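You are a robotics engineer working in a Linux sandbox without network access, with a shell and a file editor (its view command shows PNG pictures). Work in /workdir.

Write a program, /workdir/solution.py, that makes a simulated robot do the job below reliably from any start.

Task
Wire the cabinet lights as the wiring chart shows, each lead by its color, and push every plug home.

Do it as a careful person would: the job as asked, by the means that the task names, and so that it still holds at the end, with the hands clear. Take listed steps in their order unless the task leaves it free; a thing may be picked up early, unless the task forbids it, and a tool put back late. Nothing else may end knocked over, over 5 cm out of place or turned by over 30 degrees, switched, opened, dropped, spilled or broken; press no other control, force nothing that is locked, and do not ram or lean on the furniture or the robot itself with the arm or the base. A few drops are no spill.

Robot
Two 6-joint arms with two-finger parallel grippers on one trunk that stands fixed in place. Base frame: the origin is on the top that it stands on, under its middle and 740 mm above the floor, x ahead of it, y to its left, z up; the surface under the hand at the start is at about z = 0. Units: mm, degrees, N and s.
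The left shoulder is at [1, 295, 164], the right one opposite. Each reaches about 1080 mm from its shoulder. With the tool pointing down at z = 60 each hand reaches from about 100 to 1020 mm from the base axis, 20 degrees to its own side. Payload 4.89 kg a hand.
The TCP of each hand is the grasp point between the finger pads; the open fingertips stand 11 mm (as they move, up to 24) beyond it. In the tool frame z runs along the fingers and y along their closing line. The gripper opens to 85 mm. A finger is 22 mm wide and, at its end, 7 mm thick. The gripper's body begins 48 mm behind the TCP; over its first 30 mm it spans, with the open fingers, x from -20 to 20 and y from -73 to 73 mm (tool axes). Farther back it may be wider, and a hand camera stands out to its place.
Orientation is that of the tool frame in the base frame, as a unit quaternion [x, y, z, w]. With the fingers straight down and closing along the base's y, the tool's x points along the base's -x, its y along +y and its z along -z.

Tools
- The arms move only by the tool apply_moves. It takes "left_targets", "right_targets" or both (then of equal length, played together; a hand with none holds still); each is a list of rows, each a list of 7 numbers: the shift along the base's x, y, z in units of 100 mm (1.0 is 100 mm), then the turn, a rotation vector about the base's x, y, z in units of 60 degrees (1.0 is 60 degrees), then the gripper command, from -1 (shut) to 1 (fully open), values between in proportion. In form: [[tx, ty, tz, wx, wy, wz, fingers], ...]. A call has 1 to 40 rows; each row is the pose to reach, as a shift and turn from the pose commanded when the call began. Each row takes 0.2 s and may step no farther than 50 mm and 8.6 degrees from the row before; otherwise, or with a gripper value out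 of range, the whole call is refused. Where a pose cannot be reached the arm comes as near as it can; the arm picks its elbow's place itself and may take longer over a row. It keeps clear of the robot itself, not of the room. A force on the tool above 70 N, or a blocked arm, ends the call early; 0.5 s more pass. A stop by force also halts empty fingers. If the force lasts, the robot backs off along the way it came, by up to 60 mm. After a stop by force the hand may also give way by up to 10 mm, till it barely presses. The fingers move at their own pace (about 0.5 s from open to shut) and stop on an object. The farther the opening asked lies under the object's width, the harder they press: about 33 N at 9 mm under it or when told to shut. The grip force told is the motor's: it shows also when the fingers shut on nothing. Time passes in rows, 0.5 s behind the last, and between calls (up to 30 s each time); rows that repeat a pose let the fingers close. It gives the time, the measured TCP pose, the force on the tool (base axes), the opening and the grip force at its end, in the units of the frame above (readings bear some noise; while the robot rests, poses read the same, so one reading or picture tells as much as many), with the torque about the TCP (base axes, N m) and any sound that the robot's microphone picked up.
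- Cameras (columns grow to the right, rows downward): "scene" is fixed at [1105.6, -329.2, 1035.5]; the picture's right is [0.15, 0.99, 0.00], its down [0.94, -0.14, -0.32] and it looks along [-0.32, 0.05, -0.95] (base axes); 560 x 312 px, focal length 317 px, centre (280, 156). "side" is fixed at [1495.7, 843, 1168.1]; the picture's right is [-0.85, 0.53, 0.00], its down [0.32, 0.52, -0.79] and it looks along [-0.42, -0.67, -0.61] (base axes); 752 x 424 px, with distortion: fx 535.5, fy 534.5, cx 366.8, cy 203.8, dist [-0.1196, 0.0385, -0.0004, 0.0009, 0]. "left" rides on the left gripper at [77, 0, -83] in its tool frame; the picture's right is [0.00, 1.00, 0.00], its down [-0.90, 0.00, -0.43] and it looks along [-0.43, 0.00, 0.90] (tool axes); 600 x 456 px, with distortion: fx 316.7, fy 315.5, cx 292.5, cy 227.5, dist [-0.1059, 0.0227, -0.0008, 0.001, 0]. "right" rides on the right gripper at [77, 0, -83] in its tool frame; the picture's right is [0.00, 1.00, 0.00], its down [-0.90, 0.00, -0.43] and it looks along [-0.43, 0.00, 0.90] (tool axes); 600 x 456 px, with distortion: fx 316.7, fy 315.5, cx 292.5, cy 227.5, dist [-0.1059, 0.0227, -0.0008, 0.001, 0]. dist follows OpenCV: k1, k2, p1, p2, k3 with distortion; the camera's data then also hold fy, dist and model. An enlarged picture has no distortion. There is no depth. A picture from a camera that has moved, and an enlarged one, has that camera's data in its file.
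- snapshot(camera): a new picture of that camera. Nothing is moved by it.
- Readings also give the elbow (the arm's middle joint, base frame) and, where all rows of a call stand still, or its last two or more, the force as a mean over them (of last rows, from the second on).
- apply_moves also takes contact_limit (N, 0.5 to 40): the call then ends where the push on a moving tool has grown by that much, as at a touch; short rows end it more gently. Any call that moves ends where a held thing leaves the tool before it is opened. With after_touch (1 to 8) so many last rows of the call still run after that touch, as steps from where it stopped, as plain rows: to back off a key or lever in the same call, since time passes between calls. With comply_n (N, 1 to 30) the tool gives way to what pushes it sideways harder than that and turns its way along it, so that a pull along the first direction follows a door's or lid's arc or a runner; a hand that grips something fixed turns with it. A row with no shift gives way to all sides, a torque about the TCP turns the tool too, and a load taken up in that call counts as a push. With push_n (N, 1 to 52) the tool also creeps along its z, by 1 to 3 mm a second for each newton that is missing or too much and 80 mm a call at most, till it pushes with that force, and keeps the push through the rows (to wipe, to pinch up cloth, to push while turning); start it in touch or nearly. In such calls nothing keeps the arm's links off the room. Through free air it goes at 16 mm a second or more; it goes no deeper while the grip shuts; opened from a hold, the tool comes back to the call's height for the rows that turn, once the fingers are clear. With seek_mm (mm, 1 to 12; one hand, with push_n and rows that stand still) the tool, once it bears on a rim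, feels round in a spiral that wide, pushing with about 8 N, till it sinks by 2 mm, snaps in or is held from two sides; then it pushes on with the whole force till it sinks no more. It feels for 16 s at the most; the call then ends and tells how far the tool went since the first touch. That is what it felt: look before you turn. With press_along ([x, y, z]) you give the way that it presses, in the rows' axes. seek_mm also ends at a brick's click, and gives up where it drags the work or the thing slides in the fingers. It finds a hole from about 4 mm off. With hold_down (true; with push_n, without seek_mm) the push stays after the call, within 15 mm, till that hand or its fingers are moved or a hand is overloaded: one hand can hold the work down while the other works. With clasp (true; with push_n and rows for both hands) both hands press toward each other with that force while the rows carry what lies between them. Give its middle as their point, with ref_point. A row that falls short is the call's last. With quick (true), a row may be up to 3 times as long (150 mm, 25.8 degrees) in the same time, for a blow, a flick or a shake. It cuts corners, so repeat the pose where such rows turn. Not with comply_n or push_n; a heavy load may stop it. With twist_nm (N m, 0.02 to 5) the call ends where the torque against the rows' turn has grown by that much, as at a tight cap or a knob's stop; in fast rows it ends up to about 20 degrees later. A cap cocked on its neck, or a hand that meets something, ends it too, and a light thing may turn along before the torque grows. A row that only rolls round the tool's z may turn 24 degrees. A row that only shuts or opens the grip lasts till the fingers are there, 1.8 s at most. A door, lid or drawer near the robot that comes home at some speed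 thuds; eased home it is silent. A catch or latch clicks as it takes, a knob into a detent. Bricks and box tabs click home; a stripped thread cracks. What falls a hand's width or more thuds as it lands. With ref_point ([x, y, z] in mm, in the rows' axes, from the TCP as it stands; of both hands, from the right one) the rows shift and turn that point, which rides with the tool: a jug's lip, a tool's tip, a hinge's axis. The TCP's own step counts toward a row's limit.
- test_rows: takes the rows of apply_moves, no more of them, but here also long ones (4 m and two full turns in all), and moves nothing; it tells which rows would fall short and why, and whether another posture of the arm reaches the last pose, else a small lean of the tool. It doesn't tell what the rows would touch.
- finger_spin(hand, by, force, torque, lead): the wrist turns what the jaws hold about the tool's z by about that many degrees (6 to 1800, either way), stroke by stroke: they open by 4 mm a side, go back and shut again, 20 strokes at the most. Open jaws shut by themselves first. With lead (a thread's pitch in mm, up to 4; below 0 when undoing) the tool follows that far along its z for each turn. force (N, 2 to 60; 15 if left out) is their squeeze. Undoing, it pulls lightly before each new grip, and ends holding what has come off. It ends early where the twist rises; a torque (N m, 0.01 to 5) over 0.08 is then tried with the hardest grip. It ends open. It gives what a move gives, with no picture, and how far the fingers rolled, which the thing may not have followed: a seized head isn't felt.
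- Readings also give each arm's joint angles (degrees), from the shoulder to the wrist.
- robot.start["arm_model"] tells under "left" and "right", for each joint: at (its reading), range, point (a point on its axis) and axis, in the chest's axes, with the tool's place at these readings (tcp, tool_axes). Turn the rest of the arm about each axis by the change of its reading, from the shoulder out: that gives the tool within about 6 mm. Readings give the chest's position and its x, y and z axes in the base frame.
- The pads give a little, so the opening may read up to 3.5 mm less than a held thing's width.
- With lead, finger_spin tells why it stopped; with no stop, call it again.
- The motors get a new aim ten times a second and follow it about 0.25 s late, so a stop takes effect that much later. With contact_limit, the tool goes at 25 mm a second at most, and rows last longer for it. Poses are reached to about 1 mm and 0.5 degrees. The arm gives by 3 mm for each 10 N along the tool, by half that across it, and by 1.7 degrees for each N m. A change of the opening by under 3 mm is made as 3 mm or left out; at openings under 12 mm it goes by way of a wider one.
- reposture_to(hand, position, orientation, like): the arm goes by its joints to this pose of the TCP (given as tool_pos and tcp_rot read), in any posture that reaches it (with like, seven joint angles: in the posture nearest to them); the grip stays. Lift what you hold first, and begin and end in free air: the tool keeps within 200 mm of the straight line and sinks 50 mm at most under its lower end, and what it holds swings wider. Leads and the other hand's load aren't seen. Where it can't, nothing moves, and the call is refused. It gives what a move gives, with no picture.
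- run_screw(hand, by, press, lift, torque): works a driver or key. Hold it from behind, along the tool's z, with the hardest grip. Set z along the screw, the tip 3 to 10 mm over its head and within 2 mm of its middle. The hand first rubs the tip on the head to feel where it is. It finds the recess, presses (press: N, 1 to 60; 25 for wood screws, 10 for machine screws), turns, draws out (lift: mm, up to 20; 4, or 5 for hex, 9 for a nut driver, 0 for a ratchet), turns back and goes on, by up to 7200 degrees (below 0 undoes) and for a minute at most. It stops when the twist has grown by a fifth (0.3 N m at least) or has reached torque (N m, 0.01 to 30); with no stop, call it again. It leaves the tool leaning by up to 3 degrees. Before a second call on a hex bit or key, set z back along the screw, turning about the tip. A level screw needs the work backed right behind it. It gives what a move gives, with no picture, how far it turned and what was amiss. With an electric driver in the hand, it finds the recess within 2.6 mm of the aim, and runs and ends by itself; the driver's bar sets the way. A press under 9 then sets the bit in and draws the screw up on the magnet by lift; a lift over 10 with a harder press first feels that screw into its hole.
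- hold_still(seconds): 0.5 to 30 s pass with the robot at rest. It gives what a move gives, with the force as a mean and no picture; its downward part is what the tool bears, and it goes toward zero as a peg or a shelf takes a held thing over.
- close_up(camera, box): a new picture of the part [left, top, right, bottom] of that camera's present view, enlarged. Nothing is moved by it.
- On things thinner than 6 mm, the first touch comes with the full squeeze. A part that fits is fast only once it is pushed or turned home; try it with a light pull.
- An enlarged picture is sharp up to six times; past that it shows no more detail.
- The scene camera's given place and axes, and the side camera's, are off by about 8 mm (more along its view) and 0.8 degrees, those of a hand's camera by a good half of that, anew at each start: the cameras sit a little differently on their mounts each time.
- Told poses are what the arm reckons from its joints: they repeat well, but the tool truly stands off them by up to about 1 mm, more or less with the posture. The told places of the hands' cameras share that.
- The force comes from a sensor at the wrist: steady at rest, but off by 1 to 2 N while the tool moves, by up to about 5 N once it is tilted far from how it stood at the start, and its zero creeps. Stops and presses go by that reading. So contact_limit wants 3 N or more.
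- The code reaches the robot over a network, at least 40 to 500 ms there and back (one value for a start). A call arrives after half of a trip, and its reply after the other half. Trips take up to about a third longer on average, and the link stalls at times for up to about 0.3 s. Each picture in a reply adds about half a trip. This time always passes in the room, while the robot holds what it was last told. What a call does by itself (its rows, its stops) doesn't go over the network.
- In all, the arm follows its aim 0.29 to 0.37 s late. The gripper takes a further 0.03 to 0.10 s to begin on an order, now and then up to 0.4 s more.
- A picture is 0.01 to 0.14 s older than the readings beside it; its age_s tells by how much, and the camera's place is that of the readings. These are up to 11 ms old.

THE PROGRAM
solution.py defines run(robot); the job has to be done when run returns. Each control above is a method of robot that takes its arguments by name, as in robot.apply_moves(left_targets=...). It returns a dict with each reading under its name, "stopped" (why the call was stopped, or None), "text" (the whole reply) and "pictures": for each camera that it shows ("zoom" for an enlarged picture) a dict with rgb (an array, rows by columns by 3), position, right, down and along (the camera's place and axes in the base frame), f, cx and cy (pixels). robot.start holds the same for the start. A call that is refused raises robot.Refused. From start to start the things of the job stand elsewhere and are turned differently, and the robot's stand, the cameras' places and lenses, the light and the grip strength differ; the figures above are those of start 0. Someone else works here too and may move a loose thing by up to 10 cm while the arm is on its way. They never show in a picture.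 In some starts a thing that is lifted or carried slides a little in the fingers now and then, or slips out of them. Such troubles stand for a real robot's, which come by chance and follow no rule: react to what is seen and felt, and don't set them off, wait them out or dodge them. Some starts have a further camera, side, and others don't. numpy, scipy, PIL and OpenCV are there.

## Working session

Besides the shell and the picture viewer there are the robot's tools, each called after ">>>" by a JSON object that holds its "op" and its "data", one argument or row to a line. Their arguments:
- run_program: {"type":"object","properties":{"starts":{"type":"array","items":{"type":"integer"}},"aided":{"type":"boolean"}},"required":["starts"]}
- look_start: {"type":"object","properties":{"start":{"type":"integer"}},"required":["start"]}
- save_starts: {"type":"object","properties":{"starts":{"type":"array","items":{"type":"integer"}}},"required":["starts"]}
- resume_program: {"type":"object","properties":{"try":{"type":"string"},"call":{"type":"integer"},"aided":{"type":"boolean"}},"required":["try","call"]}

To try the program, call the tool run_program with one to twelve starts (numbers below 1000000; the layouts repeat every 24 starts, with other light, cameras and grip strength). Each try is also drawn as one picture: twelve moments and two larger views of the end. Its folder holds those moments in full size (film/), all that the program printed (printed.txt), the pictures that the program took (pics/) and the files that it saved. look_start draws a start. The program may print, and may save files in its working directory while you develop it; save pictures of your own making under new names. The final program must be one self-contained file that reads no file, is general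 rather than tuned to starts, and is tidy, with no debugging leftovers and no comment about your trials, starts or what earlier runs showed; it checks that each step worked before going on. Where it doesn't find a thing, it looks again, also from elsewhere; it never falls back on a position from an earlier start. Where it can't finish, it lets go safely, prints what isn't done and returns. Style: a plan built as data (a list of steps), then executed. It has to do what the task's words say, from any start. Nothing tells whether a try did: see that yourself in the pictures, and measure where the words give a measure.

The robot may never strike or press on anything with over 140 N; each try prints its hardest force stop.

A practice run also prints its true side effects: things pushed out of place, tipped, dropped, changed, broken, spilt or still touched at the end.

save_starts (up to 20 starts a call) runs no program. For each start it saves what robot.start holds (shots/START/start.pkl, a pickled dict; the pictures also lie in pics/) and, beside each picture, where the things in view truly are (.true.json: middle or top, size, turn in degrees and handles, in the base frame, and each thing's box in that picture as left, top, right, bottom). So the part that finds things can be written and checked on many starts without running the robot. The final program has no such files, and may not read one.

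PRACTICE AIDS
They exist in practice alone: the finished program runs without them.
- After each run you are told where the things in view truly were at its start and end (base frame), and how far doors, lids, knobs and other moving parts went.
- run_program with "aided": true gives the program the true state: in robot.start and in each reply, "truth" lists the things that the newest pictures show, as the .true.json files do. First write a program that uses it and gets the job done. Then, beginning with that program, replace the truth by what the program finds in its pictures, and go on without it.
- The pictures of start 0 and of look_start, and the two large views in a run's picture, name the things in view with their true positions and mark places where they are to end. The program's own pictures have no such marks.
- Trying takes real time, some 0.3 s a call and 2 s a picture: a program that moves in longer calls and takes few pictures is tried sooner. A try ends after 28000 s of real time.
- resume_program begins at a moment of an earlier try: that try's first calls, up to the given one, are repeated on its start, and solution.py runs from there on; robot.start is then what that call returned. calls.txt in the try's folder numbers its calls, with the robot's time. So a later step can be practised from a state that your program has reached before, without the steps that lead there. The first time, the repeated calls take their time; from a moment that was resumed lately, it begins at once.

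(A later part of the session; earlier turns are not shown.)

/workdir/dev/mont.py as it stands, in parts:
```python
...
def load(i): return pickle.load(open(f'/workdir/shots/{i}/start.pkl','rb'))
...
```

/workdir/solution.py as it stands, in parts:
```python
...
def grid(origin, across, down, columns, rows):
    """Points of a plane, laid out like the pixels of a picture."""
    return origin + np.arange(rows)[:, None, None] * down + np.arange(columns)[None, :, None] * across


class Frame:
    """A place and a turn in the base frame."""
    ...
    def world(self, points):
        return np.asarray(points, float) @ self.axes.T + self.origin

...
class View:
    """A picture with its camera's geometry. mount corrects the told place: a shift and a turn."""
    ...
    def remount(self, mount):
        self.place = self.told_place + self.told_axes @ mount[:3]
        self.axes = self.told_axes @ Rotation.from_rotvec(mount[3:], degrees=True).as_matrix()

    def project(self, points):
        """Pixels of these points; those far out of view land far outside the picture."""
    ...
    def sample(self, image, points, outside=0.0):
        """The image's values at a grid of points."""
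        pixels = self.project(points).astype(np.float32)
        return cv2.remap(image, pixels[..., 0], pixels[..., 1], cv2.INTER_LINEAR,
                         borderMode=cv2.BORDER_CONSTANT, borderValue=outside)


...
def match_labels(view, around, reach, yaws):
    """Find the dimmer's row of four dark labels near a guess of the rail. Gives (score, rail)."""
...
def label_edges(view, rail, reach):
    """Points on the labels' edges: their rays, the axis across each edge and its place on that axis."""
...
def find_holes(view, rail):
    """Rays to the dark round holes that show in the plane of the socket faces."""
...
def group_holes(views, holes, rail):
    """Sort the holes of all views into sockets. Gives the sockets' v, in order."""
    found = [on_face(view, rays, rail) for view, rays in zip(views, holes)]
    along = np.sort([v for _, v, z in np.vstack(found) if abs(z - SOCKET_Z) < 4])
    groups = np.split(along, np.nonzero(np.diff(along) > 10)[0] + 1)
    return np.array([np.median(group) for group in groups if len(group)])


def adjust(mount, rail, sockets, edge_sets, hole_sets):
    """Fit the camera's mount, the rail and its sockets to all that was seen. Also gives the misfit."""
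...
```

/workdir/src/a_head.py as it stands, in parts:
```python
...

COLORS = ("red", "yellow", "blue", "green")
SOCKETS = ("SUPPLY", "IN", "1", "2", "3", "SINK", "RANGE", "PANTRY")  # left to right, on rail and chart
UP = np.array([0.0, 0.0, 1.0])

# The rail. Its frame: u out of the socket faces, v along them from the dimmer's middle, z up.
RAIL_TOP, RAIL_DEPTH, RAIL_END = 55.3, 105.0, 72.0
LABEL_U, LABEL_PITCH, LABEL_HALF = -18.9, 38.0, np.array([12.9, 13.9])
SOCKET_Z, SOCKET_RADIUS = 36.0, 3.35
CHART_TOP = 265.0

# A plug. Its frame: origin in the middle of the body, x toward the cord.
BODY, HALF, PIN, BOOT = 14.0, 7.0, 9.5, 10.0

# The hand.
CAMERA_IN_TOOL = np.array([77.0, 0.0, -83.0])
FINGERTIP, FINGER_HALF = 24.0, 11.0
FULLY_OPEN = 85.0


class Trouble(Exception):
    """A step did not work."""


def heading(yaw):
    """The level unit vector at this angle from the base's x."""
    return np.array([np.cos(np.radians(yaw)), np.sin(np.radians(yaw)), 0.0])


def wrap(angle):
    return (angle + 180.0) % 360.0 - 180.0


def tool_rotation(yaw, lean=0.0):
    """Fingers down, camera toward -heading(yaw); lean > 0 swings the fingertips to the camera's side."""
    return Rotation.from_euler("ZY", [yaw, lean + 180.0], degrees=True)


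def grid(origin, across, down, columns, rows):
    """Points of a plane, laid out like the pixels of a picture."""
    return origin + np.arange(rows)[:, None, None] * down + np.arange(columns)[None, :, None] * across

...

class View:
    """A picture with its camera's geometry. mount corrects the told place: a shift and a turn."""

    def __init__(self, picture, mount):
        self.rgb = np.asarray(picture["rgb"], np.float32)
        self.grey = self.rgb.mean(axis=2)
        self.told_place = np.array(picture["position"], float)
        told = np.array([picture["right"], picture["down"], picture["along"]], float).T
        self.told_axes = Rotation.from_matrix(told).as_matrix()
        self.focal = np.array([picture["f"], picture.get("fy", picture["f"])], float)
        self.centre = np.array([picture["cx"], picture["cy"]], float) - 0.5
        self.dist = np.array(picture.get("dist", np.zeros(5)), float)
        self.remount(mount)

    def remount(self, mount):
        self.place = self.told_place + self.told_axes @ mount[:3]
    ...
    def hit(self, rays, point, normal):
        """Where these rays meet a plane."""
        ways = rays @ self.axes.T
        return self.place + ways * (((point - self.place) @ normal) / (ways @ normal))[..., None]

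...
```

View /workdir/dev/t.png

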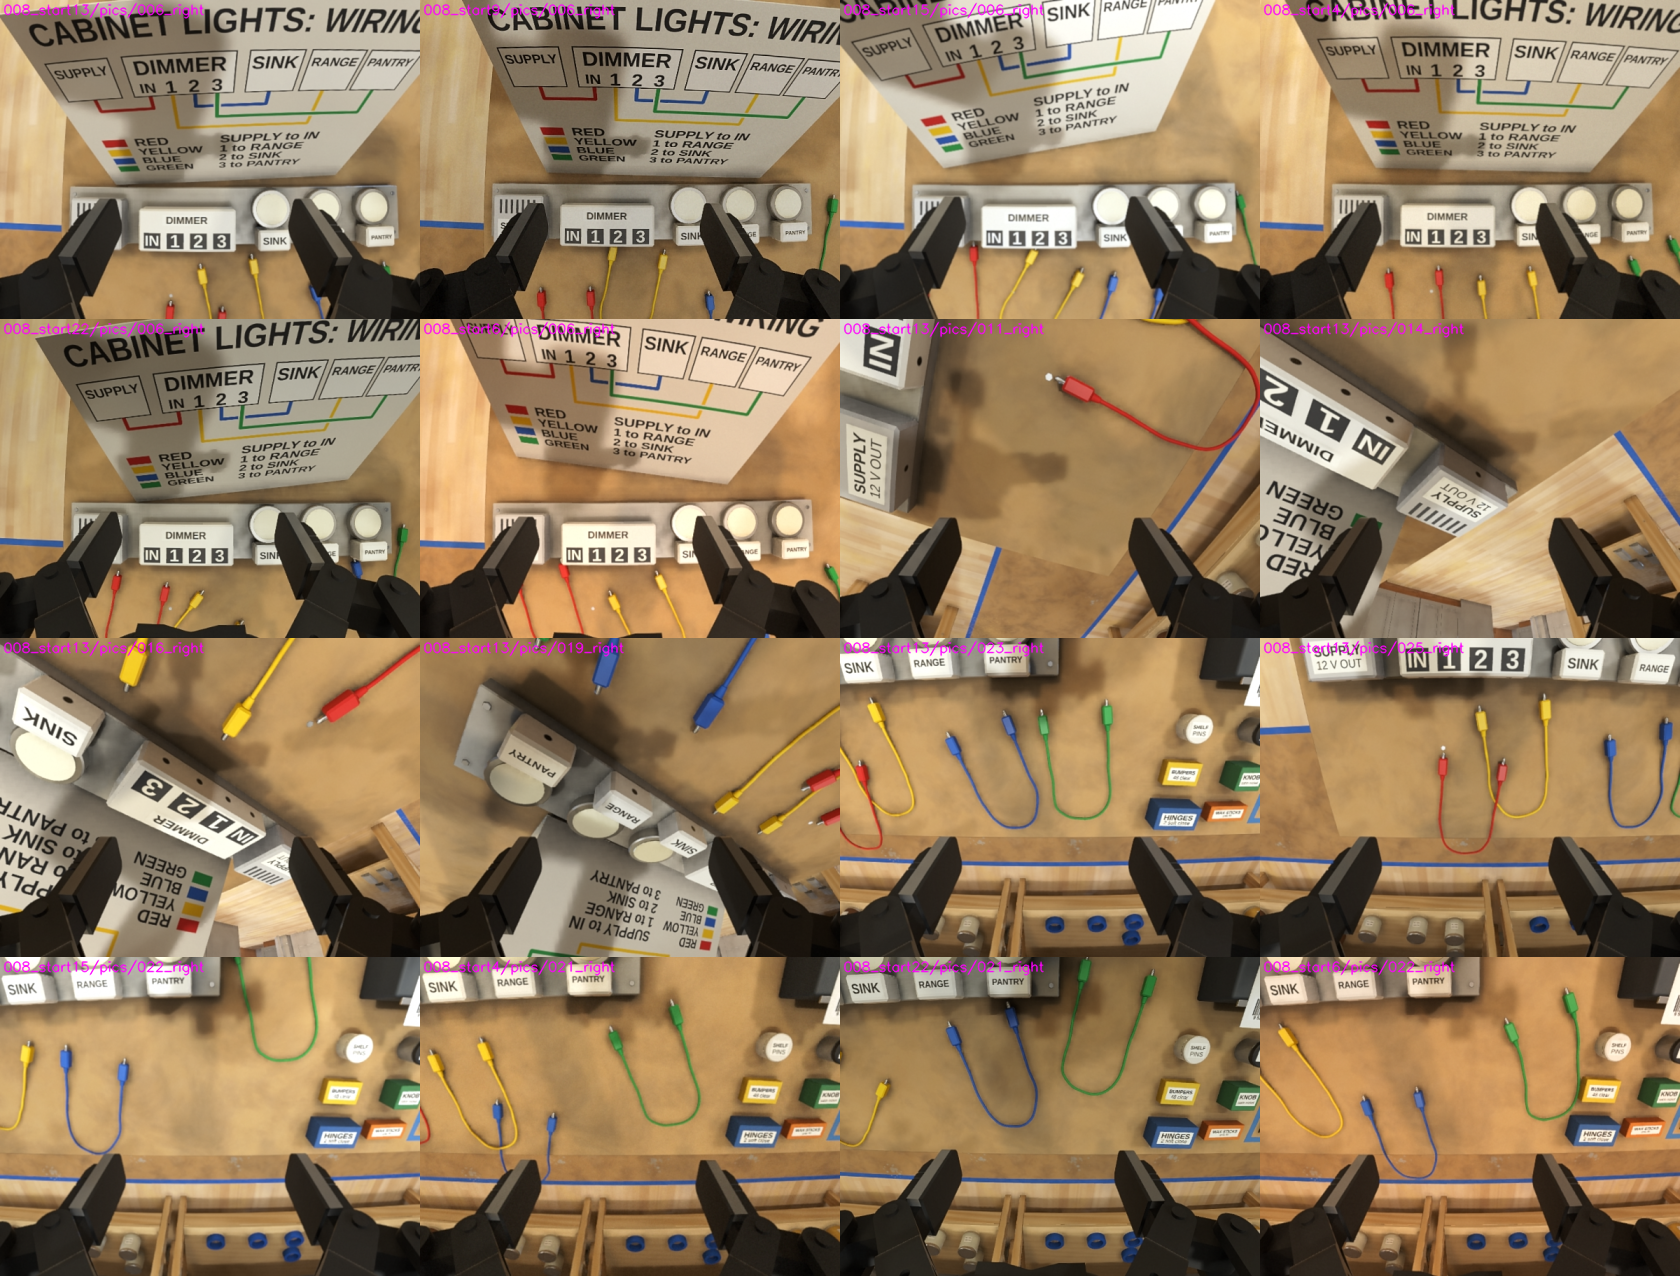

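```bash
cd /workdir; cat > dev/t1.py <<'E'
import sys; sys.path.insert(0,'/workdir')
import pickle,numpy as np,time,cv2
import solution as S
np.set_printoptions(suppress=True,precision=2,linewidth=170)
res={}
for st in (13,9,15,4,22,6):
    O=pickle.load(open(f'/workdir/runs/008_start{st}/out.pkl','rb'))
    t=time.time()
    mount=np.zeros(6)
    V={k:S.View(O[k],mount) for k in O}
    sc,rail=S.match_labels(V['over'],S.Frame([700,-440,0],0),(200,300),np.arange(-24,25,2))
    es=[];scs=[]
    for k in ('over','chart','top','s2'):
        V[k].remount(mount)
        sc,r=S.match_labels(V[k],rail,(25,25),(-2,0,2)); e=S.label_edges(V[k],r,3) if sc>0.55 else None
        scs.append((round(sc,2),e and len(e[0])))
        if e: es.append((V[k],e))
    mount,rail,_,mis=S.adjust(mount,rail,[],es,[])
    print(st,scs,mount,rail.origin,round(rail.yaw,2),round(mis,2))
    for v in V.values(): v.remount(mount)
    hv=[V[k] for k in ('s1','s2','s3')]
    hs=[S.find_holes(v,rail) for v in hv]
    so=S.group_holes(hv,hs,rail)
    es=[(v,S.label_edges(v,rail,2)) for v,_ in es]
    mount,rail,so,mis=S.adjust(mount,rail,so,es,list(zip(hv,hs)))
    print('   ',[len(h) for h in hs],mount,rail.origin,round(rail.yaw,2),so,round(mis,2),round(time.time()-t,1))
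    res[st]=(mount,rail.origin,rail.yaw,so)
    if st in(4,):
        for v in V.values(): v.remount(mount)
        ims=[]
        for k,z in (('over',20),('s3',20),('p1',20)):
            G=S.grid(rail.world([-130,-250,z]),rail.axes[:,1]*.5,rail.axes[:,0]*.5,1400,320); im=V[k].sample(V[k].rgb,G)
            for v in range(-250,450,50): cv2.line(im,((v+250)*2,0),((v+250)*2,320),(255,0,255),1); cv2.putText(im,str(v),((v+250)*2+2,10),0,.4,(255,255,255))
            for u in (-100,0): cv2.line(im,(0,(u+130)*2),(1400,(u+130)*2),(255,0,255),1)
            ims.append(im)
        cv2.imwrite('/workdir/dev/t.png',np.vstack(ims)[:,:,::-1])
pickle.dump(res,open('/workdir/dev/cal.pkl','wb'))
E
python3 dev/t1.py
```

```text
13 [(0.82, 64), (0.8, 64), (0.76, 64), (0.71, 62)] [ 0.99  2.85  8.54  0.32 -0.38 -0.16] [ 690.89 -524.2     0.  ] -0.01 0.09
    [4, 5, 3] [ 0.91  2.92  8.1   0.36 -0.35 -0.17] [ 690.68 -524.16    0.  ] 0.09 [-154.37  -56.51  -18.61   19.35   57.21  145.61  239.99  334.91] 0.12 0.9
9 [(0.84, 64), (0.87, 64), (0.83, 64), (0.8, 64)] [-0.09 -1.76 -1.15  0.16  0.24 -0.01] [ 791.46 -473.44    0.  ] -0.15 0.06
    [4, 5, 4] [-0.04 -1.57 -1.57  0.22  0.23 -0.14] [ 791.32 -473.41    0.  ] 0.07 [-154.37  -56.61  -18.73   19.21   57.2   145.01  239.7   334.85] 0.1 0.8
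15 [(0.79, 64), (0.81, 64), (0.81, 64), (0.78, 64)] [-0.21  2.02  4.36 -0.2  -0.03  0.13] [ 690.13 -575.92    0.  ] 0.0 0.1
    [4, 5, 3] [-0.24  1.98  4.15 -0.19 -0.01  0.15] [ 690.   -575.88    0.  ] 0.03 [-154.57  -56.66  -18.65   19.33   57.19  145.3   240.19  335.34] 0.1 0.9
4 [(0.8, 64), (0.82, 64), (0.81, 64), (0.73, 64)] [ 3.55 -0.22  0.7   0.55  0.12  0.01] [ 741.37 -475.72    0.  ] -0.06 0.11
    [4, 5, 4] [ 3.55 -0.14  0.38  0.58  0.13  0.03] [ 741.26 -475.69    0.  ] -0.05 [-155.33  -56.96  -18.92   19.05   57.17  144.96  239.68  334.6 ] 0.13 0.9
22 [(0.82, 64), (0.85, 64), (0.81, 64), (0.77, 64)] [ 4.56  2.1  -1.15 -0.28 -0.27 -0.32] [ 640.38 -524.72    0.  ] 0.02 0.07
    [4, 5, 5] [ 4.4   2.29 -1.61 -0.21 -0.21 -0.41] [ 640.22 -524.67    0.  ] 0.22 [-153.73  -56.39  -18.51   19.38   57.15  145.53  240.05  335.19] 0.11 0.8
6 [(0.81, 64), (0.82, 64), (0.79, 64), (0.74, 64)] [ 5.13  1.5  -0.35 -0.01  0.13  0.28] [ 741.97 -475.32    0.  ] 0.11 0.07
    [4, 5, 5] [ 5.21  1.4  -0.5  -0.01  0.12  0.4 ] [ 741.83 -475.26    0.  ] 0.02 [-154.96  -56.97  -18.97   19.06   57.09  145.08  239.89  334.93] 0.08 0.9[ WARN:0@3.760] global loadsave.cpp:1063 imwrite_ Unsupported depth image for selected encoder is fallbacked to CV_8U.
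```

View /workdir/dev/t.png

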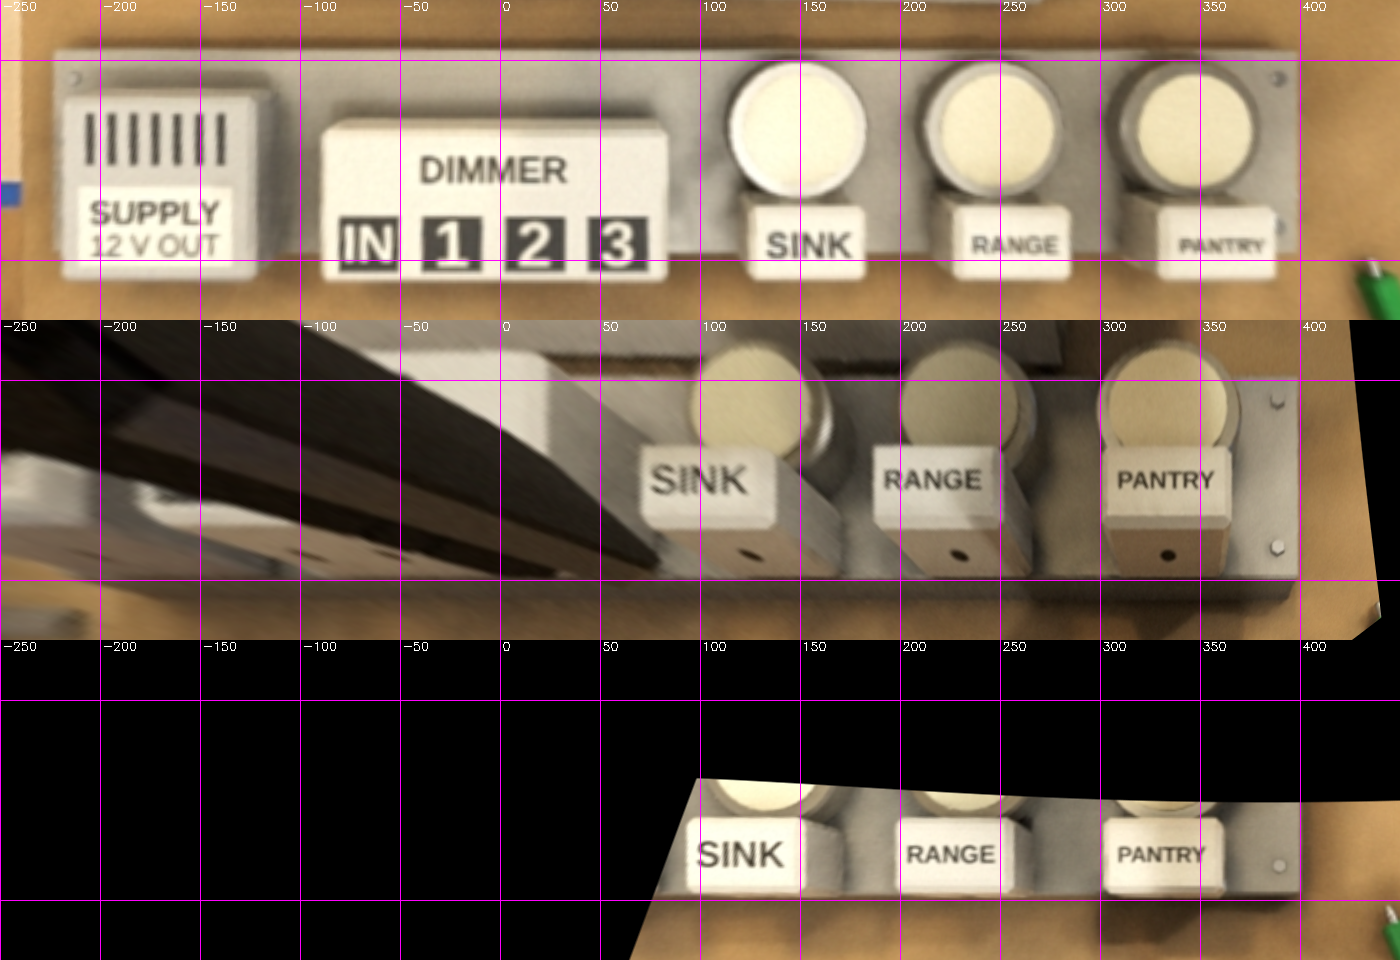

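```bash
cd /workdir; cat > dev/t2.py <<'E'
import sys; sys.path.insert(0,'/workdir')
import pickle,numpy as np,time,cv2
import solution as S
np.set_printoptions(suppress=True,precision=2,linewidth=170)
cal=pickle.load(open('/workdir/dev/cal.pkl','rb'))
ims=[]
for st,lean in ((13,20),(13,25),(13,30),(22,25),(6,25),(15,25)):
    O=pickle.load(open(f'/workdir/runs/008_start{st}/out.pkl','rb'))
    v=S.View(O['chart'],cal[st][0])
    t=[t for t in O['chart']['truth'] if t['name']=='wiring chart'][0]
    f=S.Frame([*t['centre'][:2],0],t['yaw']-90)
    up=-f.axes[:,0]*np.sin(np.radians(lean))+S.UP*np.cos(np.radians(lean))
    G=S.grid(f.world([94,-240,0])+up*320,f.axes[:,1],-up,480,350); im=v.sample(v.rgb,G).astype(np.uint8)
    cv2.rectangle(im,(30,320-int(265/np.cos(np.radians(lean)))),(450,320),(255,0,255),1)
    ims.append(im)
cv2.imwrite('/workdir/dev/t.png',np.vstack([np.hstack(ims[:3]),np.hstack(ims[3:])])[:,:,::-1])
for st in cal:
    O=pickle.load(open(f'/workdir/runs/008_start{st}/out.pkl','rb'))
    seen={}
    for k in ('p1','p2'):
        v=S.View(O[k],cal[st][0])
        for t in O[k]['truth']:
            if 'plug' in t['name']:
                uv=v.project(np.array([*t['centre'][:2],12.])).round().astype(int)
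                if 5<uv[0]<595 and 5<uv[1]<260: seen[t['name'][:3]]=v.rgb[uv[1]-1:uv[1]+2,uv[0]-1:uv[0]+2].mean((0,1)).astype(int)
    print(st,np.median(v.rgb[80:250,150:450],axis=(0,1)),seen)
E
python3 dev/t2.py
```

```text
13 [181. 143.  92.] {'red': array([210, 104,  97]), 'yel': array([238, 207,  70]), 'blu': array([ 48,  86, 158]), 'gre': array([ 87, 185,  99])}
9 [169. 132.  83.] {'yel': array([231, 204,  85]), 'blu': array([ 66, 105, 178]), 'red': array([191,  70,  62])}
15 [191. 155. 104.] {'yel': array([246, 221, 101]), 'blu': array([ 69, 119, 210]), 'red': array([187,  45,  37])}
4 [176. 135.  83.] {'yel': array([236, 197,  56]), 'blu': array([ 57,  94, 162]), 'gre': array([ 62, 137,  64]), 'red': array([204,  82,  70])}
22 [154. 121.  75.] {'yel': array([209, 184,  70]), 'blu': array([ 45,  78, 139]), 'gre': array([ 42, 117,  50]), 'red': array([182,  61,  53])}
6 [203. 148.  88.] {'yel': array([254, 215,  82]), 'blu': array([ 66, 106, 179]), 'gre': array([ 87, 172,  84]), 'red': array([184,  39,  28])}
```

View /workdir/dev/t.png

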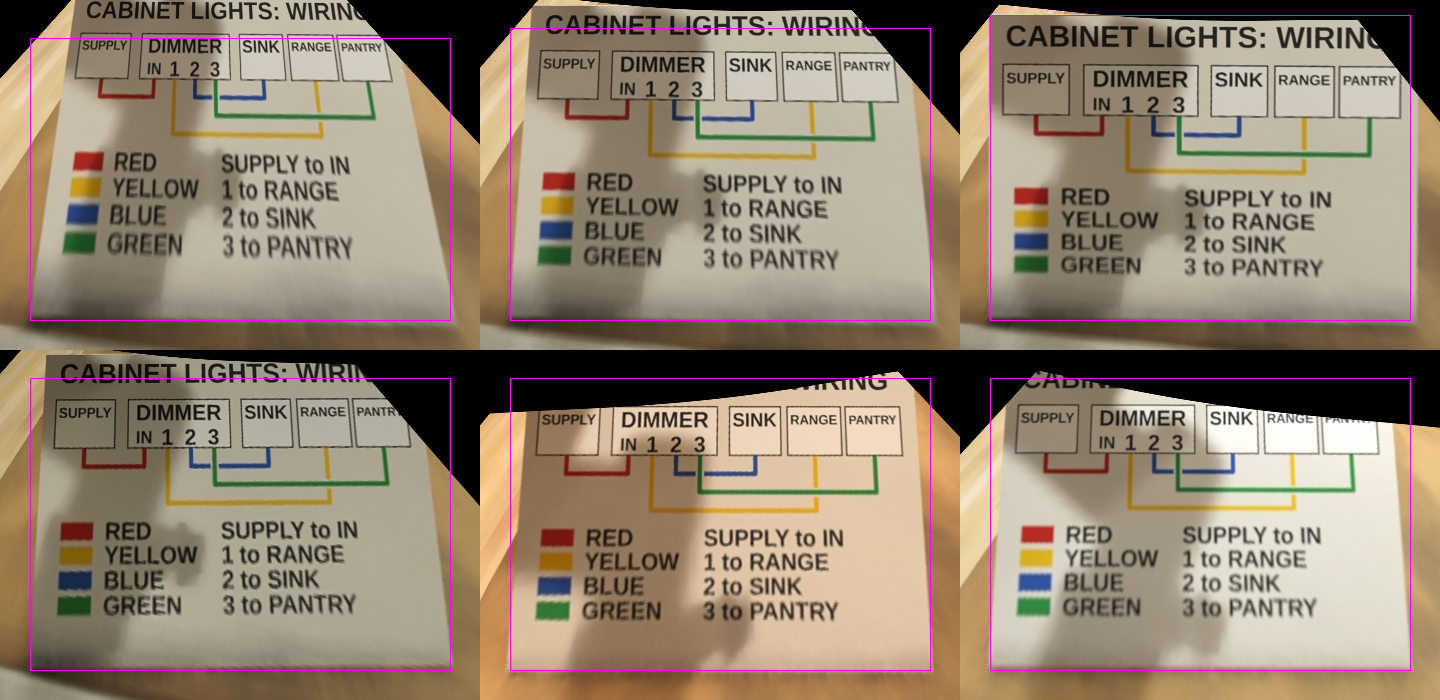

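```bash
cd /workdir; python3 - <<'E'
import re
s=open('src/a_head.py').read()
a=s.index('COLORS = '); b=s.index('class View:')
new='''COLORS = ("red", "yellow", "blue", "green")
SOCKETS = ("SUPPLY", "IN", "1", "2", "3", "SINK", "RANGE", "PANTRY")  # in order, on the rail and the chart
UP = np.array([0.0, 0.0, 1.0])

# The rail. Its frame: u out of the socket faces, v along them from the dimmer's middle, z up.
RAIL_TOP, RAIL_DEPTH, PLATE_TOP, PLATE_END = 55.3, 105.0, 21.0, 66.0
LABEL_U, LABEL_PITCH, LABEL_HALF = -18.9, 38.0, np.array([12.9, 13.9])
SOCKET_Z, SOCKET_RADIUS = 36.0, 3.35

# The chart. Its frame: origin under the middle of its top edge, x toward its reader.
CHART_TOP, CHART_HALF, CHART_LEAN, TERMINAL_Z = 265.0, 210.0, 29.0, 180.0

# A plug. Its frame: origin in the middle of the body, x toward the cord.
BODY, HALF, PIN, BOOT = 14.0, 7.0, 9.5, 10.0  # half length and half width of the body; lengths
CORD = 370.0

# The hand. Its frame: origin at the TCP, x away from the camera, y the closing line, z toward the wrist.
HAND_IN_TOOL = Rotation.from_euler("y", 180, degrees=True)
CAMERA_IN_HAND = np.array([-77.0, 0.0, 83.0])
FINGERTIP, FINGER_HALF, FULLY_OPEN = 24.0, 11.0, 85.0


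class Trouble(Exception):
    """Something did not work."""


def wrap(angle):
    return (angle + 180.0) % 360.0 - 180.0


def ramp(values, low, high):
    return np.clip((values - low) / (high - low), 0, 1)


def grid(origin, across, down, columns, rows):
    """Points of a plane, laid out like the pixels of a picture."""
    return origin + np.arange(rows)[:, None, None] * down + np.arange(columns)[None, :, None] * across


class Frame:
    """A place and a turn. frame @ other is other, given in frame, in the frame's own parent."""

    def __init__(self, origin, yaw=0.0, pitch=0.0, roll=0.0, rotation=None):
        self.origin = np.array(origin, float)
        if rotation is None:
            rotation = Rotation.from_euler("ZYX", [yaw, pitch, roll], degrees=True)
        self.rotation, self.axes = rotation, rotation.as_matrix()

    @property
    def angles(self):
        return self.rotation.as_euler("ZYX", degrees=True)

    @property
    def yaw(self):
        return float(self.angles[0])

    def world(self, points):
        return np.asarray(points, float) @ self.axes.T + self.origin

    def local(self, points):
        return (np.asarray(points, float) - self.origin) @ self.axes

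    def shifted(self, shift):
        return Frame(self.origin + shift, rotation=self.rotation)

    def inverse(self):
        return Frame(self.local([0, 0, 0]), rotation=self.rotation.inv())

    def __matmul__(self, other):
        return Frame(self.world(other.origin), rotation=self.rotation * other.rotation)


'''
s=s[:a]+new+s[b:]
s=s.replace('''        self.remount(mount)

    def remount''','''        self.colors = {}
        self.remount(mount)

    def remount''')
open('src/a_head.py','w').write(s)
E
cat > src/d_color.py <<'E'

# ---------------------------------------------------------------- colors and the chart

class Palette:
    """Tells the leads' colors apart under the present light, with the dimmer's top as white."""

    def __init__(self, view, rail):
        top = view.sample(view.rgb, grid(rail.world([-62, -70, RAIL_TOP]), rail.axes[:, 1], rail.axes[:, 0], 140, 25))
        top = top.reshape(-1, 3)
        white = np.median(top[top.sum(axis=1) >= np.median(top.sum(axis=1))], axis=0)
        self.gain = (white.mean() / white).astype(np.float32)
        bench = view.sample(view.rgb, grid(rail.world([30, -150, 0]), rail.axes[:, 1], rail.axes[:, 0], 400, 100))
        self.bench_yellow = float(np.median(self.scores(bench)["yellow"]))

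    def scores(self, rgb):
        red, green, blue = cv2.split(rgb * self.gain)
        scale = np.maximum(np.maximum(red, green), blue) + 20
        return {"red": np.minimum(red - 2 * green + blue, red - blue) / scale,
                "yellow": (np.minimum(green, 3 * red - 2 * green) - blue) / scale,
                "blue": (blue - np.maximum(red, green)) / scale,
                "green": (green - np.maximum(red, blue)) / scale}

    def paint(self, view):
        """Give the view a soft mask, 0 to 1, for each color."""
        scores = self.scores(cv2.GaussianBlur(view.rgb, (0, 0), 0.6))
        limits = {"red": (0.08, 0.28), "yellow": (self.bench_yellow + 0.09, self.bench_yellow + 0.21),
                  "blue": (0.06, 0.24), "green": (0.03, 0.21)}
        view.colors = {color: ramp(scores[color], *limits[color]) for color in COLORS}
        return view


def read_chart(view, rail):
    """Follow the chart's colored lines. Gives ({color: its two sockets}, the chart's frame), or None."""
    ways = {}
    for color, mask in view.colors.items():
        ink = (mask > 0.35).astype(np.uint8)
        patches = cv2.dilate(cv2.morphologyEx(ink, cv2.MORPH_OPEN, np.ones((8, 14), np.uint8)), np.ones((9, 9), np.uint8))
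        _, pieces, sizes, _ = cv2.connectedComponentsWithStats(ink & (1 - patches))
        long_enough = np.maximum(sizes[:, cv2.CC_STAT_WIDTH], sizes[:, cv2.CC_STAT_HEIGHT]) >= 15
        rows, columns = np.nonzero((pieces > 0) & long_enough[pieces])
        if len(rows) < 30:
            return None
        rays = view.rays(np.stack([columns, rows], axis=1))
        behind = rail.local(view.hit(rays, PLATE_TOP * UP, UP))[:, 0] < -RAIL_DEPTH - 25
        ways[color] = rays[behind]
    if min(len(rays) for rays in ways.values()) < 30:
        return None

    # The lines run level, so they line up best when seen along the board; their tops give its place.
    level = view.hit(np.vstack(list(ways.values())), TERMINAL_Z * UP, UP)
    yaws = rail.yaw + np.arange(-35, 35.1, 0.5)
    depths = [Frame([0, 0, 0], yaw).local(level)[:, 0] for yaw in yaws]
    best = int(np.argmax([np.sum(np.bincount(((depth - depth.min()) / 2).astype(int)) ** 2.0) for depth in depths]))
    slope = np.tan(np.radians(CHART_LEAN))
    across = Frame([0, 0, 0], yaws[best])
    top_edge = np.percentile(depths[best], 1) - (CHART_TOP - TERMINAL_Z) * slope
    ends = []
    for color, rays in ways.items():
        ink = across.local(view.hit(rays, across.world([top_edge, 0, CHART_TOP]), across.world([1, 0, slope])))
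        ink = ink[ink[:, 2] > TERMINAL_Z - 58]
        stubs = np.sort(ink[ink[:, 2] > TERMINAL_Z - 9, 1])
        stubs = [group for group in np.split(stubs, np.nonzero(np.diff(stubs) > 8)[0] + 1) if len(group) > 3]
        if len(stubs) != 2 or np.abs(np.percentile(ink[:, 1], [2, 98]) - [s.mean() for s in stubs]).max() > 8:
            return None
        ends += [(stub.mean(), color) for stub in stubs]
    ends.sort()
    wiring = {color: [index for index, end in enumerate(ends) if end[1] == color] for color in COLORS}
    return wiring, Frame(across.world([top_edge, (ends[0][0] + ends[-1][0]) / 2, 0]), yaws[best])

E
cat > src/e_plug.py <<'E'

# ---------------------------------------------------------------- plugs in pictures

def ring(x, radius):
    angles = np.arange(12) * np.pi / 6
    return np.stack([np.full(12, x), radius * np.cos(angles), radius * np.sin(angles)], axis=1)


def octagon(x, half):
    return np.array([[x, a * y, b * z] for y, z in ((half, half - 2), (half - 2, half)) for a in (1, -1) for b in (1, -1)])


BODY_SHAPE = np.vstack([octagon(-BODY, HALF - 1.5), octagon(2 - BODY, HALF), octagon(BODY - 2, HALF), octagon(BODY, HALF - 1.5)])
BOOT_SHAPE = np.vstack([ring(BODY, 4.0), ring(BODY + BOOT, 2.9)])
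CORD_SHAPE = np.vstack([ring(BODY + BOOT, 1.75), ring(BODY + BOOT + 6, 1.75)])
PIN_SHAPE = np.vstack([ring(-BODY, 2.75), ring(2.5 - BODY - PIN, 2.75), ring(-BODY - PIN, 1.6)])


@dataclass
class Plug:
    color: str
    frame: Frame
    match: float


def cover(view, points, pixels, soft):
    """How far these pixels lie in the outline of a convex thing, 0 to 1, over an edge so many pixels soft."""
    corners = view.project(points)
    corners = corners[cv2.convexHull(corners.astype(np.float32), returnPoints=False)[:, 0]]
    sides = np.roll(corners, -1, axis=0) - corners
    normals = sides[:, ::-1] * [1, -1] / (np.linalg.norm(sides, axis=1, keepdims=True) + 1e-9)
    outside = (pixels @ normals.T - np.sum(corners * normals, axis=1)).max(axis=1)
    return np.clip(0.5 - outside / soft, 0, 1)


def outline(view, frame, pixels, soft):
    """The colored part of a plug at this frame, as the view would show it."""
    body, boot, cord, pin = (cover(view, frame.world(shape), pixels, soft)
                             for shape in (BODY_SHAPE, BOOT_SHAPE, CORD_SHAPE, PIN_SHAPE))
    colored = np.maximum(body, np.maximum(boot, cord))
    return colored * (1 - pin) if frame.local(view.place)[0] < -BODY else colored


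def fit_plug(view, color, frame_at, count, hidden=()):
    """Fit the count parameters of frame_at, from zero, to the picture. hidden: convex things in the way."""
    numbers, plug = np.zeros(count), None
    scale = view.focal[0] / np.linalg.norm(frame_at(numbers).origin - view.place)
    others = np.max([mask for name, mask in view.colors.items() if name != color], axis=0)
    for soft in (5.0, max(1.2, 2.0 / scale)):
        frame, stride = frame_at(numbers), max(1, int(0.4 * scale))
        margin = 2.0 + soft
        around = frame.world([[x, y, z] for x in (-BODY - PIN - 2, BODY + BOOT + 4) for y in (-HALF - margin, HALF + margin)
                              for z in (-HALF, HALF)])
        corners = view.project(around)
        low = np.clip(corners.min(axis=0), 0, view.grey.shape[::-1]).astype(int)
        high = np.clip(corners.max(axis=0), 0, view.grey.shape[::-1]).astype(int)
        pixels = np.mgrid[low[0]:high[0]:stride, low[1]:high[1]:stride].reshape(2, -1).T
        weight = cover(view, around, pixels, 1.0) * (1 - others[pixels[:, 1], pixels[:, 0]])
        for thing in hidden:
            weight *= 1 - cover(view, thing, pixels, 1.0)
        pixels, weight = pixels[weight > 0.3], weight[weight > 0.3]
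        if len(pixels) < 150:
            return Plug(color, frame, 0.0)
        seen = cv2.GaussianBlur(view.colors[color], (0, 0), 0.28 * soft * scale)[pixels[:, 1], pixels[:, 0]]
        numbers = least_squares(lambda x: weight * (outline(view, frame_at(x), pixels, soft * scale) - seen), numbers,
                                loss="soft_l1", f_scale=0.3, method="dogbox", xtol=1e-3, ftol=1e-4, max_nfev=25).x
        drawn = outline(view, frame_at(numbers), pixels, soft * scale)
        match = np.sum(weight * np.minimum(drawn, seen)) / (np.sum(weight * np.maximum(drawn, seen)) + 1e-6)
        plug = Plug(color, frame_at(numbers), float(match))
    return plug


def fit_lying(view, color, guess, hidden=()):
    """A plug that lies level near this guess."""
    return fit_plug(view, color, lambda x: guess @ Frame([x[0], x[1], 0], 3 * x[2]), 3, hidden)


def plug_patterns():
    """Top views of a plug at every 15 degrees: positive on it, negative around it."""
    x, y = np.mgrid[-32:33, -32:33]
    for yaw in range(0, 360, 15):
        along, across, _ = np.moveaxis(Frame([0, 0, 0], yaw).local(np.stack([x, y, 0 * x], axis=-1)), -1, 0)
        body = (np.abs(along) <= BODY) & (np.abs(across) <= HALF)
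        tail = (along > BODY) & (along < 32) & (np.abs(across) <= 2.5)
        near = ((np.abs(along) <= BODY + 4) & (np.abs(across) <= HALF + 4)) | ((along > 0) & (np.abs(across) <= 7))
        around = (np.abs(along) < 28) & (np.abs(across) < 17) & ~near
        yield yaw, ((body | tail) / np.sum(body | tail) - around / np.sum(around)).astype(np.float32)


def find_plugs(view, rail):
    """All plugs that lie on the bench in this view."""
    points = grid(rail.world([-200, -420, HALF]), rail.axes[:, 1], rail.axes[:, 0], 1140, 540)
    patterns, plugs = list(plug_patterns()), []
    for color in COLORS:
        flat = view.sample(view.colors[color], points)
        blobs = cv2.GaussianBlur(flat, (0, 0), 5)
        seeds = (blobs > 0.42) & (blobs == cv2.dilate(blobs, np.ones((9, 9), np.uint8))) & (cv2.blur(flat, (41, 41)) < 0.62)
        padded = cv2.copyMakeBorder(flat, *[44] * 4, cv2.BORDER_CONSTANT)
        for row, column in zip(*np.nonzero(seeds)):
            if any(plug.color == color and np.all(np.abs(plug.frame.local(points[row, column])) < [BODY + 3, HALF + 3, 9])
                   for plug in plugs):
                continue
            patch = padded[row:row + 89, column:column + 89]
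            score, (right, down), yaw = max((*cv2.minMaxLoc(cv2.matchTemplate(patch, pattern, cv2.TM_CCORR))[1::2], yaw)
                                            for yaw, pattern in patterns)
            if score < 0.45:
                continue
            middle = points[row, column] + rail.axes @ [down - 12, right - 12, 0]
            plug = max((fit_lying(view, color, Frame(middle, rail.yaw + yaw + turn)) for turn in (0, 180)),
                       key=lambda fitted: fitted.match)
            ends = view.project(plug.frame.world([[-BODY, 0, 0], [BODY + BOOT, 0, 0]]))
            whole = np.all((ends > 3) & (ends < np.array(view.grey.shape[::-1]) - 3))
            if whole and plug.match > 0.6 and all(np.linalg.norm(plug.frame.origin - other.frame.origin) > 10 for other in plugs):
                plugs.append(plug)
    return plugs

E
cat src/a_head.py src/c_rail.py src/d_color.py src/e_plug.py > dev/S.py
cat > dev/t3.py <<'E'
import pickle,numpy as np,time,cv2
import S
np.set_printoptions(suppress=True,precision=2,linewidth=170)
cal=pickle.load(open('/workdir/dev/cal.pkl','rb'))
ims=[]
def show(v):
    c=v.colors; return np.clip(np.stack([c['red']+c['yellow'],c['green']+c['yellow'],c['blue']],-1)*255*.8+v.grey[...,None]*.2,0,255).astype(np.uint8)
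for st in cal:
    O=pickle.load(open(f'/workdir/runs/008_start{st}/out.pkl','rb'))
    rail=S.Frame(cal[st][1],cal[st][2]); V={k:S.View(O[k],cal[st][0]) for k in O}
    pal=S.Palette(V['over'],rail)
    for v in V.values(): pal.paint(v)
    t=[t for t in O['chart']['truth'] if t['name']=='wiring chart'][0]
    r=S.read_chart(V['chart'],rail)
    print(st,pal.gain,round(pal.bench_yellow,2),r and (r[0],r[1].local(t['centre']),r[1].yaw+90-t['yaw']))
    for k in ('over','p1','p2','top','s3'):
        t0=time.time(); ps=S.find_plugs(V[k],rail); out=[]
        for p in ps:
            tr=min([t for t in O[k]['truth'] if t['name']==p.color+' plug'],key=lambda t:np.linalg.norm(p.frame.origin-t['centre']),default=None)
            if tr is None: out.append((p.color,'none')); continue
            d=np.linalg.norm(p.frame.origin-tr['centre']); dy=S.wrap(p.frame.yaw+90-tr['yaw'])
            out.append(f'{p.color[0]} {d:.1f} {dy:.0f} m{p.match:.2f}'+('!!!' if d>3 or abs(dy)>8 else ''))
        print('   ',k,round(time.time()-t0,1),out)
    if st in (13,6,22): ims.append(np.hstack([show(V[k]) for k in ('chart','p1','top')]))
cv2.imwrite('/workdir/dev/t.png',np.vstack(ims)[:,:,::-1])
E
cd dev; python3 t3.py
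```

```text
13 [0.98 0.98 1.04] 0.22 ({'red': [0, 1], 'yellow': [2, 6], 'blue': [3, 5], 'green': [4, 7]}, array([ 53.39,  -0.87, 133.  ]), -0.41138417453331044)
    over 4.3 ['r 1.0 1 m0.85', 'r 0.8 1 m0.81', 'r 178.4 -101 m0.62!!!', 'y 1.3 -1 m0.83', 'y 1.0 1 m0.84', 'b 451.1 69 m0.76!!!', 'b 567.8 72 m0.63!!!', 'b 511.1 -108 m0.64!!!', 'b 1.4 -0 m0.85', 'b 1.2 -1 m0.88', 'g 544.2 77 m0.76!!!', 'g 1.5 -1 m0.92', 'g 1.8 -1 m0.89']
    p1 5.5 ['r 1.8 0 m0.86', 'y 1.7 1 m0.88', 'y 519.3 -110 m0.64!!!', 'y 481.1 88 m0.62!!!', 'b 1.7 1 m0.91', 'b 1.6 2 m0.91', 'g 1.0 -1 m0.93', 'g 1.7 0 m0.93']
    p2 4.0 ['r 1.2 1 m0.85', 'r 1.2 -1 m0.85', 'y 2.0 -1 m0.91', 'y 1.5 -1 m0.87', 'b 555.3 77 m0.66!!!', 'b 503.7 -102 m0.62!!!', 'b 1.7 -0 m0.91', 'b 1.3 -1 m0.90']
    top 3.0 ['r 0.7 1 m0.86', 'r 0.8 -1 m0.87', 'y 1.2 -1 m0.92', 'y 0.7 -0 m0.88', 'b 0.7 0 m0.91']
    s3 2.3 ['y 1.5 -1 m0.90', 'b 1.2 1 m0.95']
9 [0.97 0.99 1.05] 0.23 ({'red': [0, 1], 'yellow': [2, 6], 'blue': [3, 5], 'green': [4, 7]}, array([ 54.01,  -3.38, 133.  ]), 0.0717813950410715)
    over 3.2 ['r 303.8 84 m0.72!!!', 'r 1.8 2 m0.82', 'r 1.7 2 m0.86', 'y 220.4 -91 m0.65!!!', 'y 11.2 -2 m0.75!!!', 'y 1.8 -1 m0.85', 'b 407.1 87 m0.65!!!', 'b 619.0 83 m0.67!!!', 'b 2.6 -1 m0.86', 'b 1.9 -0 m0.86', 'g 2.7 -1 m0.92']
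    p1 5.3 ['r 2.4 0 m0.87', 'y 1.6 1 m0.89', 'y 539.1 -86 m0.66!!!', 'y 500.0 109 m0.60!!!', 'b 1.4 1 m0.94', 'b 0.8 1 m0.92']
    p2 5.7 ['r 1.2 1 m0.86', 'r 1.4 1 m0.89', 'y 0.9 -1 m0.84', 'y 1.9 -1 m0.88', 'b 585.6 89 m0.62!!!', 'b 1.3 -0 m0.91']
    top 3.6 ['r 1.4 1 m0.88', 'r 1.7 -1 m0.88', 'y 1.2 -1 m0.86', 'y 1.7 -1 m0.92', 'b 1.5 -0 m0.90']
    s3 1.9 ['y 0.9 1 m0.90', 'b 1.2 0 m0.96', 'b 0.6 1 m0.95']
15 [1.   1.   1.01] 0.24 ({'red': [0, 1], 'yellow': [2, 6], 'blue': [3, 5], 'green': [4, 7]}, array([ 54.03,   0.49, 133.  ]), 0.03318481518387273)
    over 3.8 ['r 2.1 1 m0.86', 'r 2.2 0 m0.85', 'y 2.5 1 m0.84', 'y 1.7 -1 m0.83', 'b 442.9 107 m0.70!!!', 'b 2.0 0 m0.90', 'b 0.9 -0 m0.89', 'g 597.8 72 m0.84!!!', 'g 1.2 -1 m0.92', 'g 0.8 -2 m0.91']
    p1 3.8 ['y 2.0 1 m0.90', 'y 507.4 126 m0.61!!!', 'b 2.4 1 m0.92', 'b 1.5 1 m0.91']
    p2 4.3 ['r 2.5 0 m0.85', 'r 2.2 0 m0.86', 'y 2.0 0 m0.82', 'y 1.1 -1 m0.89', 'b 476.1 110 m0.65!!!', 'b 423.5 -69 m0.61!!!', 'b 1.7 -1 m0.90', 'b 0.9 -1 m0.91']
    top 3.0 ['r 2.0 1 m0.91', 'r 2.2 1 m0.89', 'y 1.6 -1 m0.90', 'y 1.5 -0 m0.92', 'b 1.8 -0 m0.93', 'b 0.9 -0 m0.95']
    s3 1.9 ['y 1.6 1 m0.93', 'b 1.9 1 m0.95', 'b 1.2 1 m0.96', 'g 0.7 -1 m0.93']
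4 [0.95 0.98 1.08] 0.22 ({'red': [0, 1], 'yellow': [2, 6], 'blue': [3, 5], 'green': [4, 7]}, array([ 52.78,   0.67, 133.  ]), -0.5486552824362434)
    over 3.4 ['r 1.4 1 m0.81', 'r 1.5 1 m0.85', 'y 348.3 75 m0.71!!!', 'y 2.6 -1 m0.84', 'y 2.2 -0 m0.81', 'b 456.2 94 m0.70!!!', 'b 576.9 101 m0.69!!!', 'b 469.9 -79 m0.65!!!', 'b 2.0 -1 m0.85', 'b 90.7 -72 m0.61!!!', 'g 536.9 60 m0.69!!!', 'g 1.7 -1 m0.88', 'g 1.6 -1 m0.86']
    p1 3.3 ['y 1.4 0 m0.89', 'y 1.0 -0 m0.88', 'y 439.3 88 m0.62!!!', 'b 1.7 1 m0.87', 'b 1.5 0 m0.89', 'g 0.5 -1 m0.92', 'g 0.6 0 m0.94']
    p2 3.2 ['r 1.5 0 m0.82', 'r 1.1 0 m0.87', 'y 0.9 -2 m0.91', 'y 0.9 -1 m0.84', 'b 489.7 105 m0.66!!!', 'b 434.7 -74 m0.61!!!', 'b 1.3 -1 m0.90', 'b 0.9 -1 m0.90']
    top 3.2 ['r 1.6 0 m0.86', 'r 1.4 1 m0.89', 'y 1.5 -1 m0.90', 'y 1.4 -1 m0.90', 'b 1.3 -0 m0.91']
    s3 2.1 ['y 2.4 -0 m0.91', 'y 1.9 -0 m0.92']
22 [0.96 0.98 1.07] 0.22 ({'red': [0, 1], 'yellow': [2, 6], 'blue': [3, 5], 'green': [4, 7]}, array([ 55.47,  -0.45, 133.  ]), 0.2194678981492615)
    over 2.9 ['r 1.0 1 m0.86', 'r 0.5 2 m0.84', 'y 0.4 -0 m0.79', 'y 0.2 -1 m0.85', 'b 1.7 -1 m0.90', 'b 561.2 75 m0.66!!!', 'b 506.0 -105 m0.65!!!', 'b 1.3 -0 m0.90', 'g 1.4 -1 m0.93']
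    p1 2.2 ['y 501.5 137 m0.62!!!', 'y 540.8 -60 m0.64!!!', 'y 1.7 1 m0.86', 'b 2.1 0 m0.93', 'b 1.5 1 m0.92', 'g 2.3 1 m0.93', 'g 2.0 -0 m0.93']
    p2 3.5 ['r 1.0 0 m0.88', 'r 1.1 1 m0.85', 'y 1.0 -1 m0.85', 'y 1.3 -0 m0.88', 'b 2.0 -1 m0.94', 'b 1.8 -0 m0.92', 'b 563.6 80 m0.67!!!', 'b 507.5 -100 m0.61!!!']
    top 3.3 ['r 0.4 1 m0.89', 'r 0.3 1 m0.86', 'y 1.0 -0 m0.90', 'y 6.1 4 m0.71!!!', 'b 1.4 0 m0.93']
    s3 1.9 ['y 2.3 2 m0.91', 'y 2.7 1 m0.90', 'b 2.5 1 m0.93', 'b 1.6 -0 m0.95', 'g 640.2 109 m0.72!!!', 'g 2.5 -0 m0.91']
6 [0.95 0.97 1.09] 0.22 ({'red': [0, 1], 'yellow': [2, 6], 'blue': [3, 5], 'green': [4, 7]}, array([ 51.98,   0.29, 133.  ]), 0.020254568754467073)
    over 2.9 ['r 5.1 4 m0.76!!!', 'r 1.3 2 m0.77', 'y 1.9 1 m0.86', 'y 2.7 1 m0.87', 'b 623.6 83 m0.68!!!', 'b 515.7 -100 m0.63!!!', 'b 1.9 -2 m0.82', 'b 3.0 1 m0.82!!!', 'g 1.6 -1 m0.85']
    p1 3.3 ['y 0.7 1 m0.90', 'y 543.4 -122 m0.63!!!', 'y 498.2 -33 m0.64!!!', 'b 1.7 0 m0.91', 'b 1.2 1 m0.90', 'b 182.0 71 m0.60!!!', 'g 0.7 -1 m0.92', 'g 0.7 -1 m0.93']
    p2 3.5 ['r 0.8 0 m0.77', 'r 1.6 1 m0.81', 'y 0.3 -1 m0.90', 'y 1.2 0 m0.86', 'b 541.3 86 m0.67!!!', 'b 486.3 -94 m0.62!!!', 'b 1.5 -2 m0.88', 'b 0.6 -1 m0.85']
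    top 2.2 ['r 1.6 2 m0.86', 'r 1.1 0 m0.85', 'y 1.1 -1 m0.92', 'y 2.2 1 m0.91', 'b 1.1 -1 m0.85']
    s3 1.9 ['y 1.2 -0 m0.90', 'b 1.6 -0 m0.96']
```

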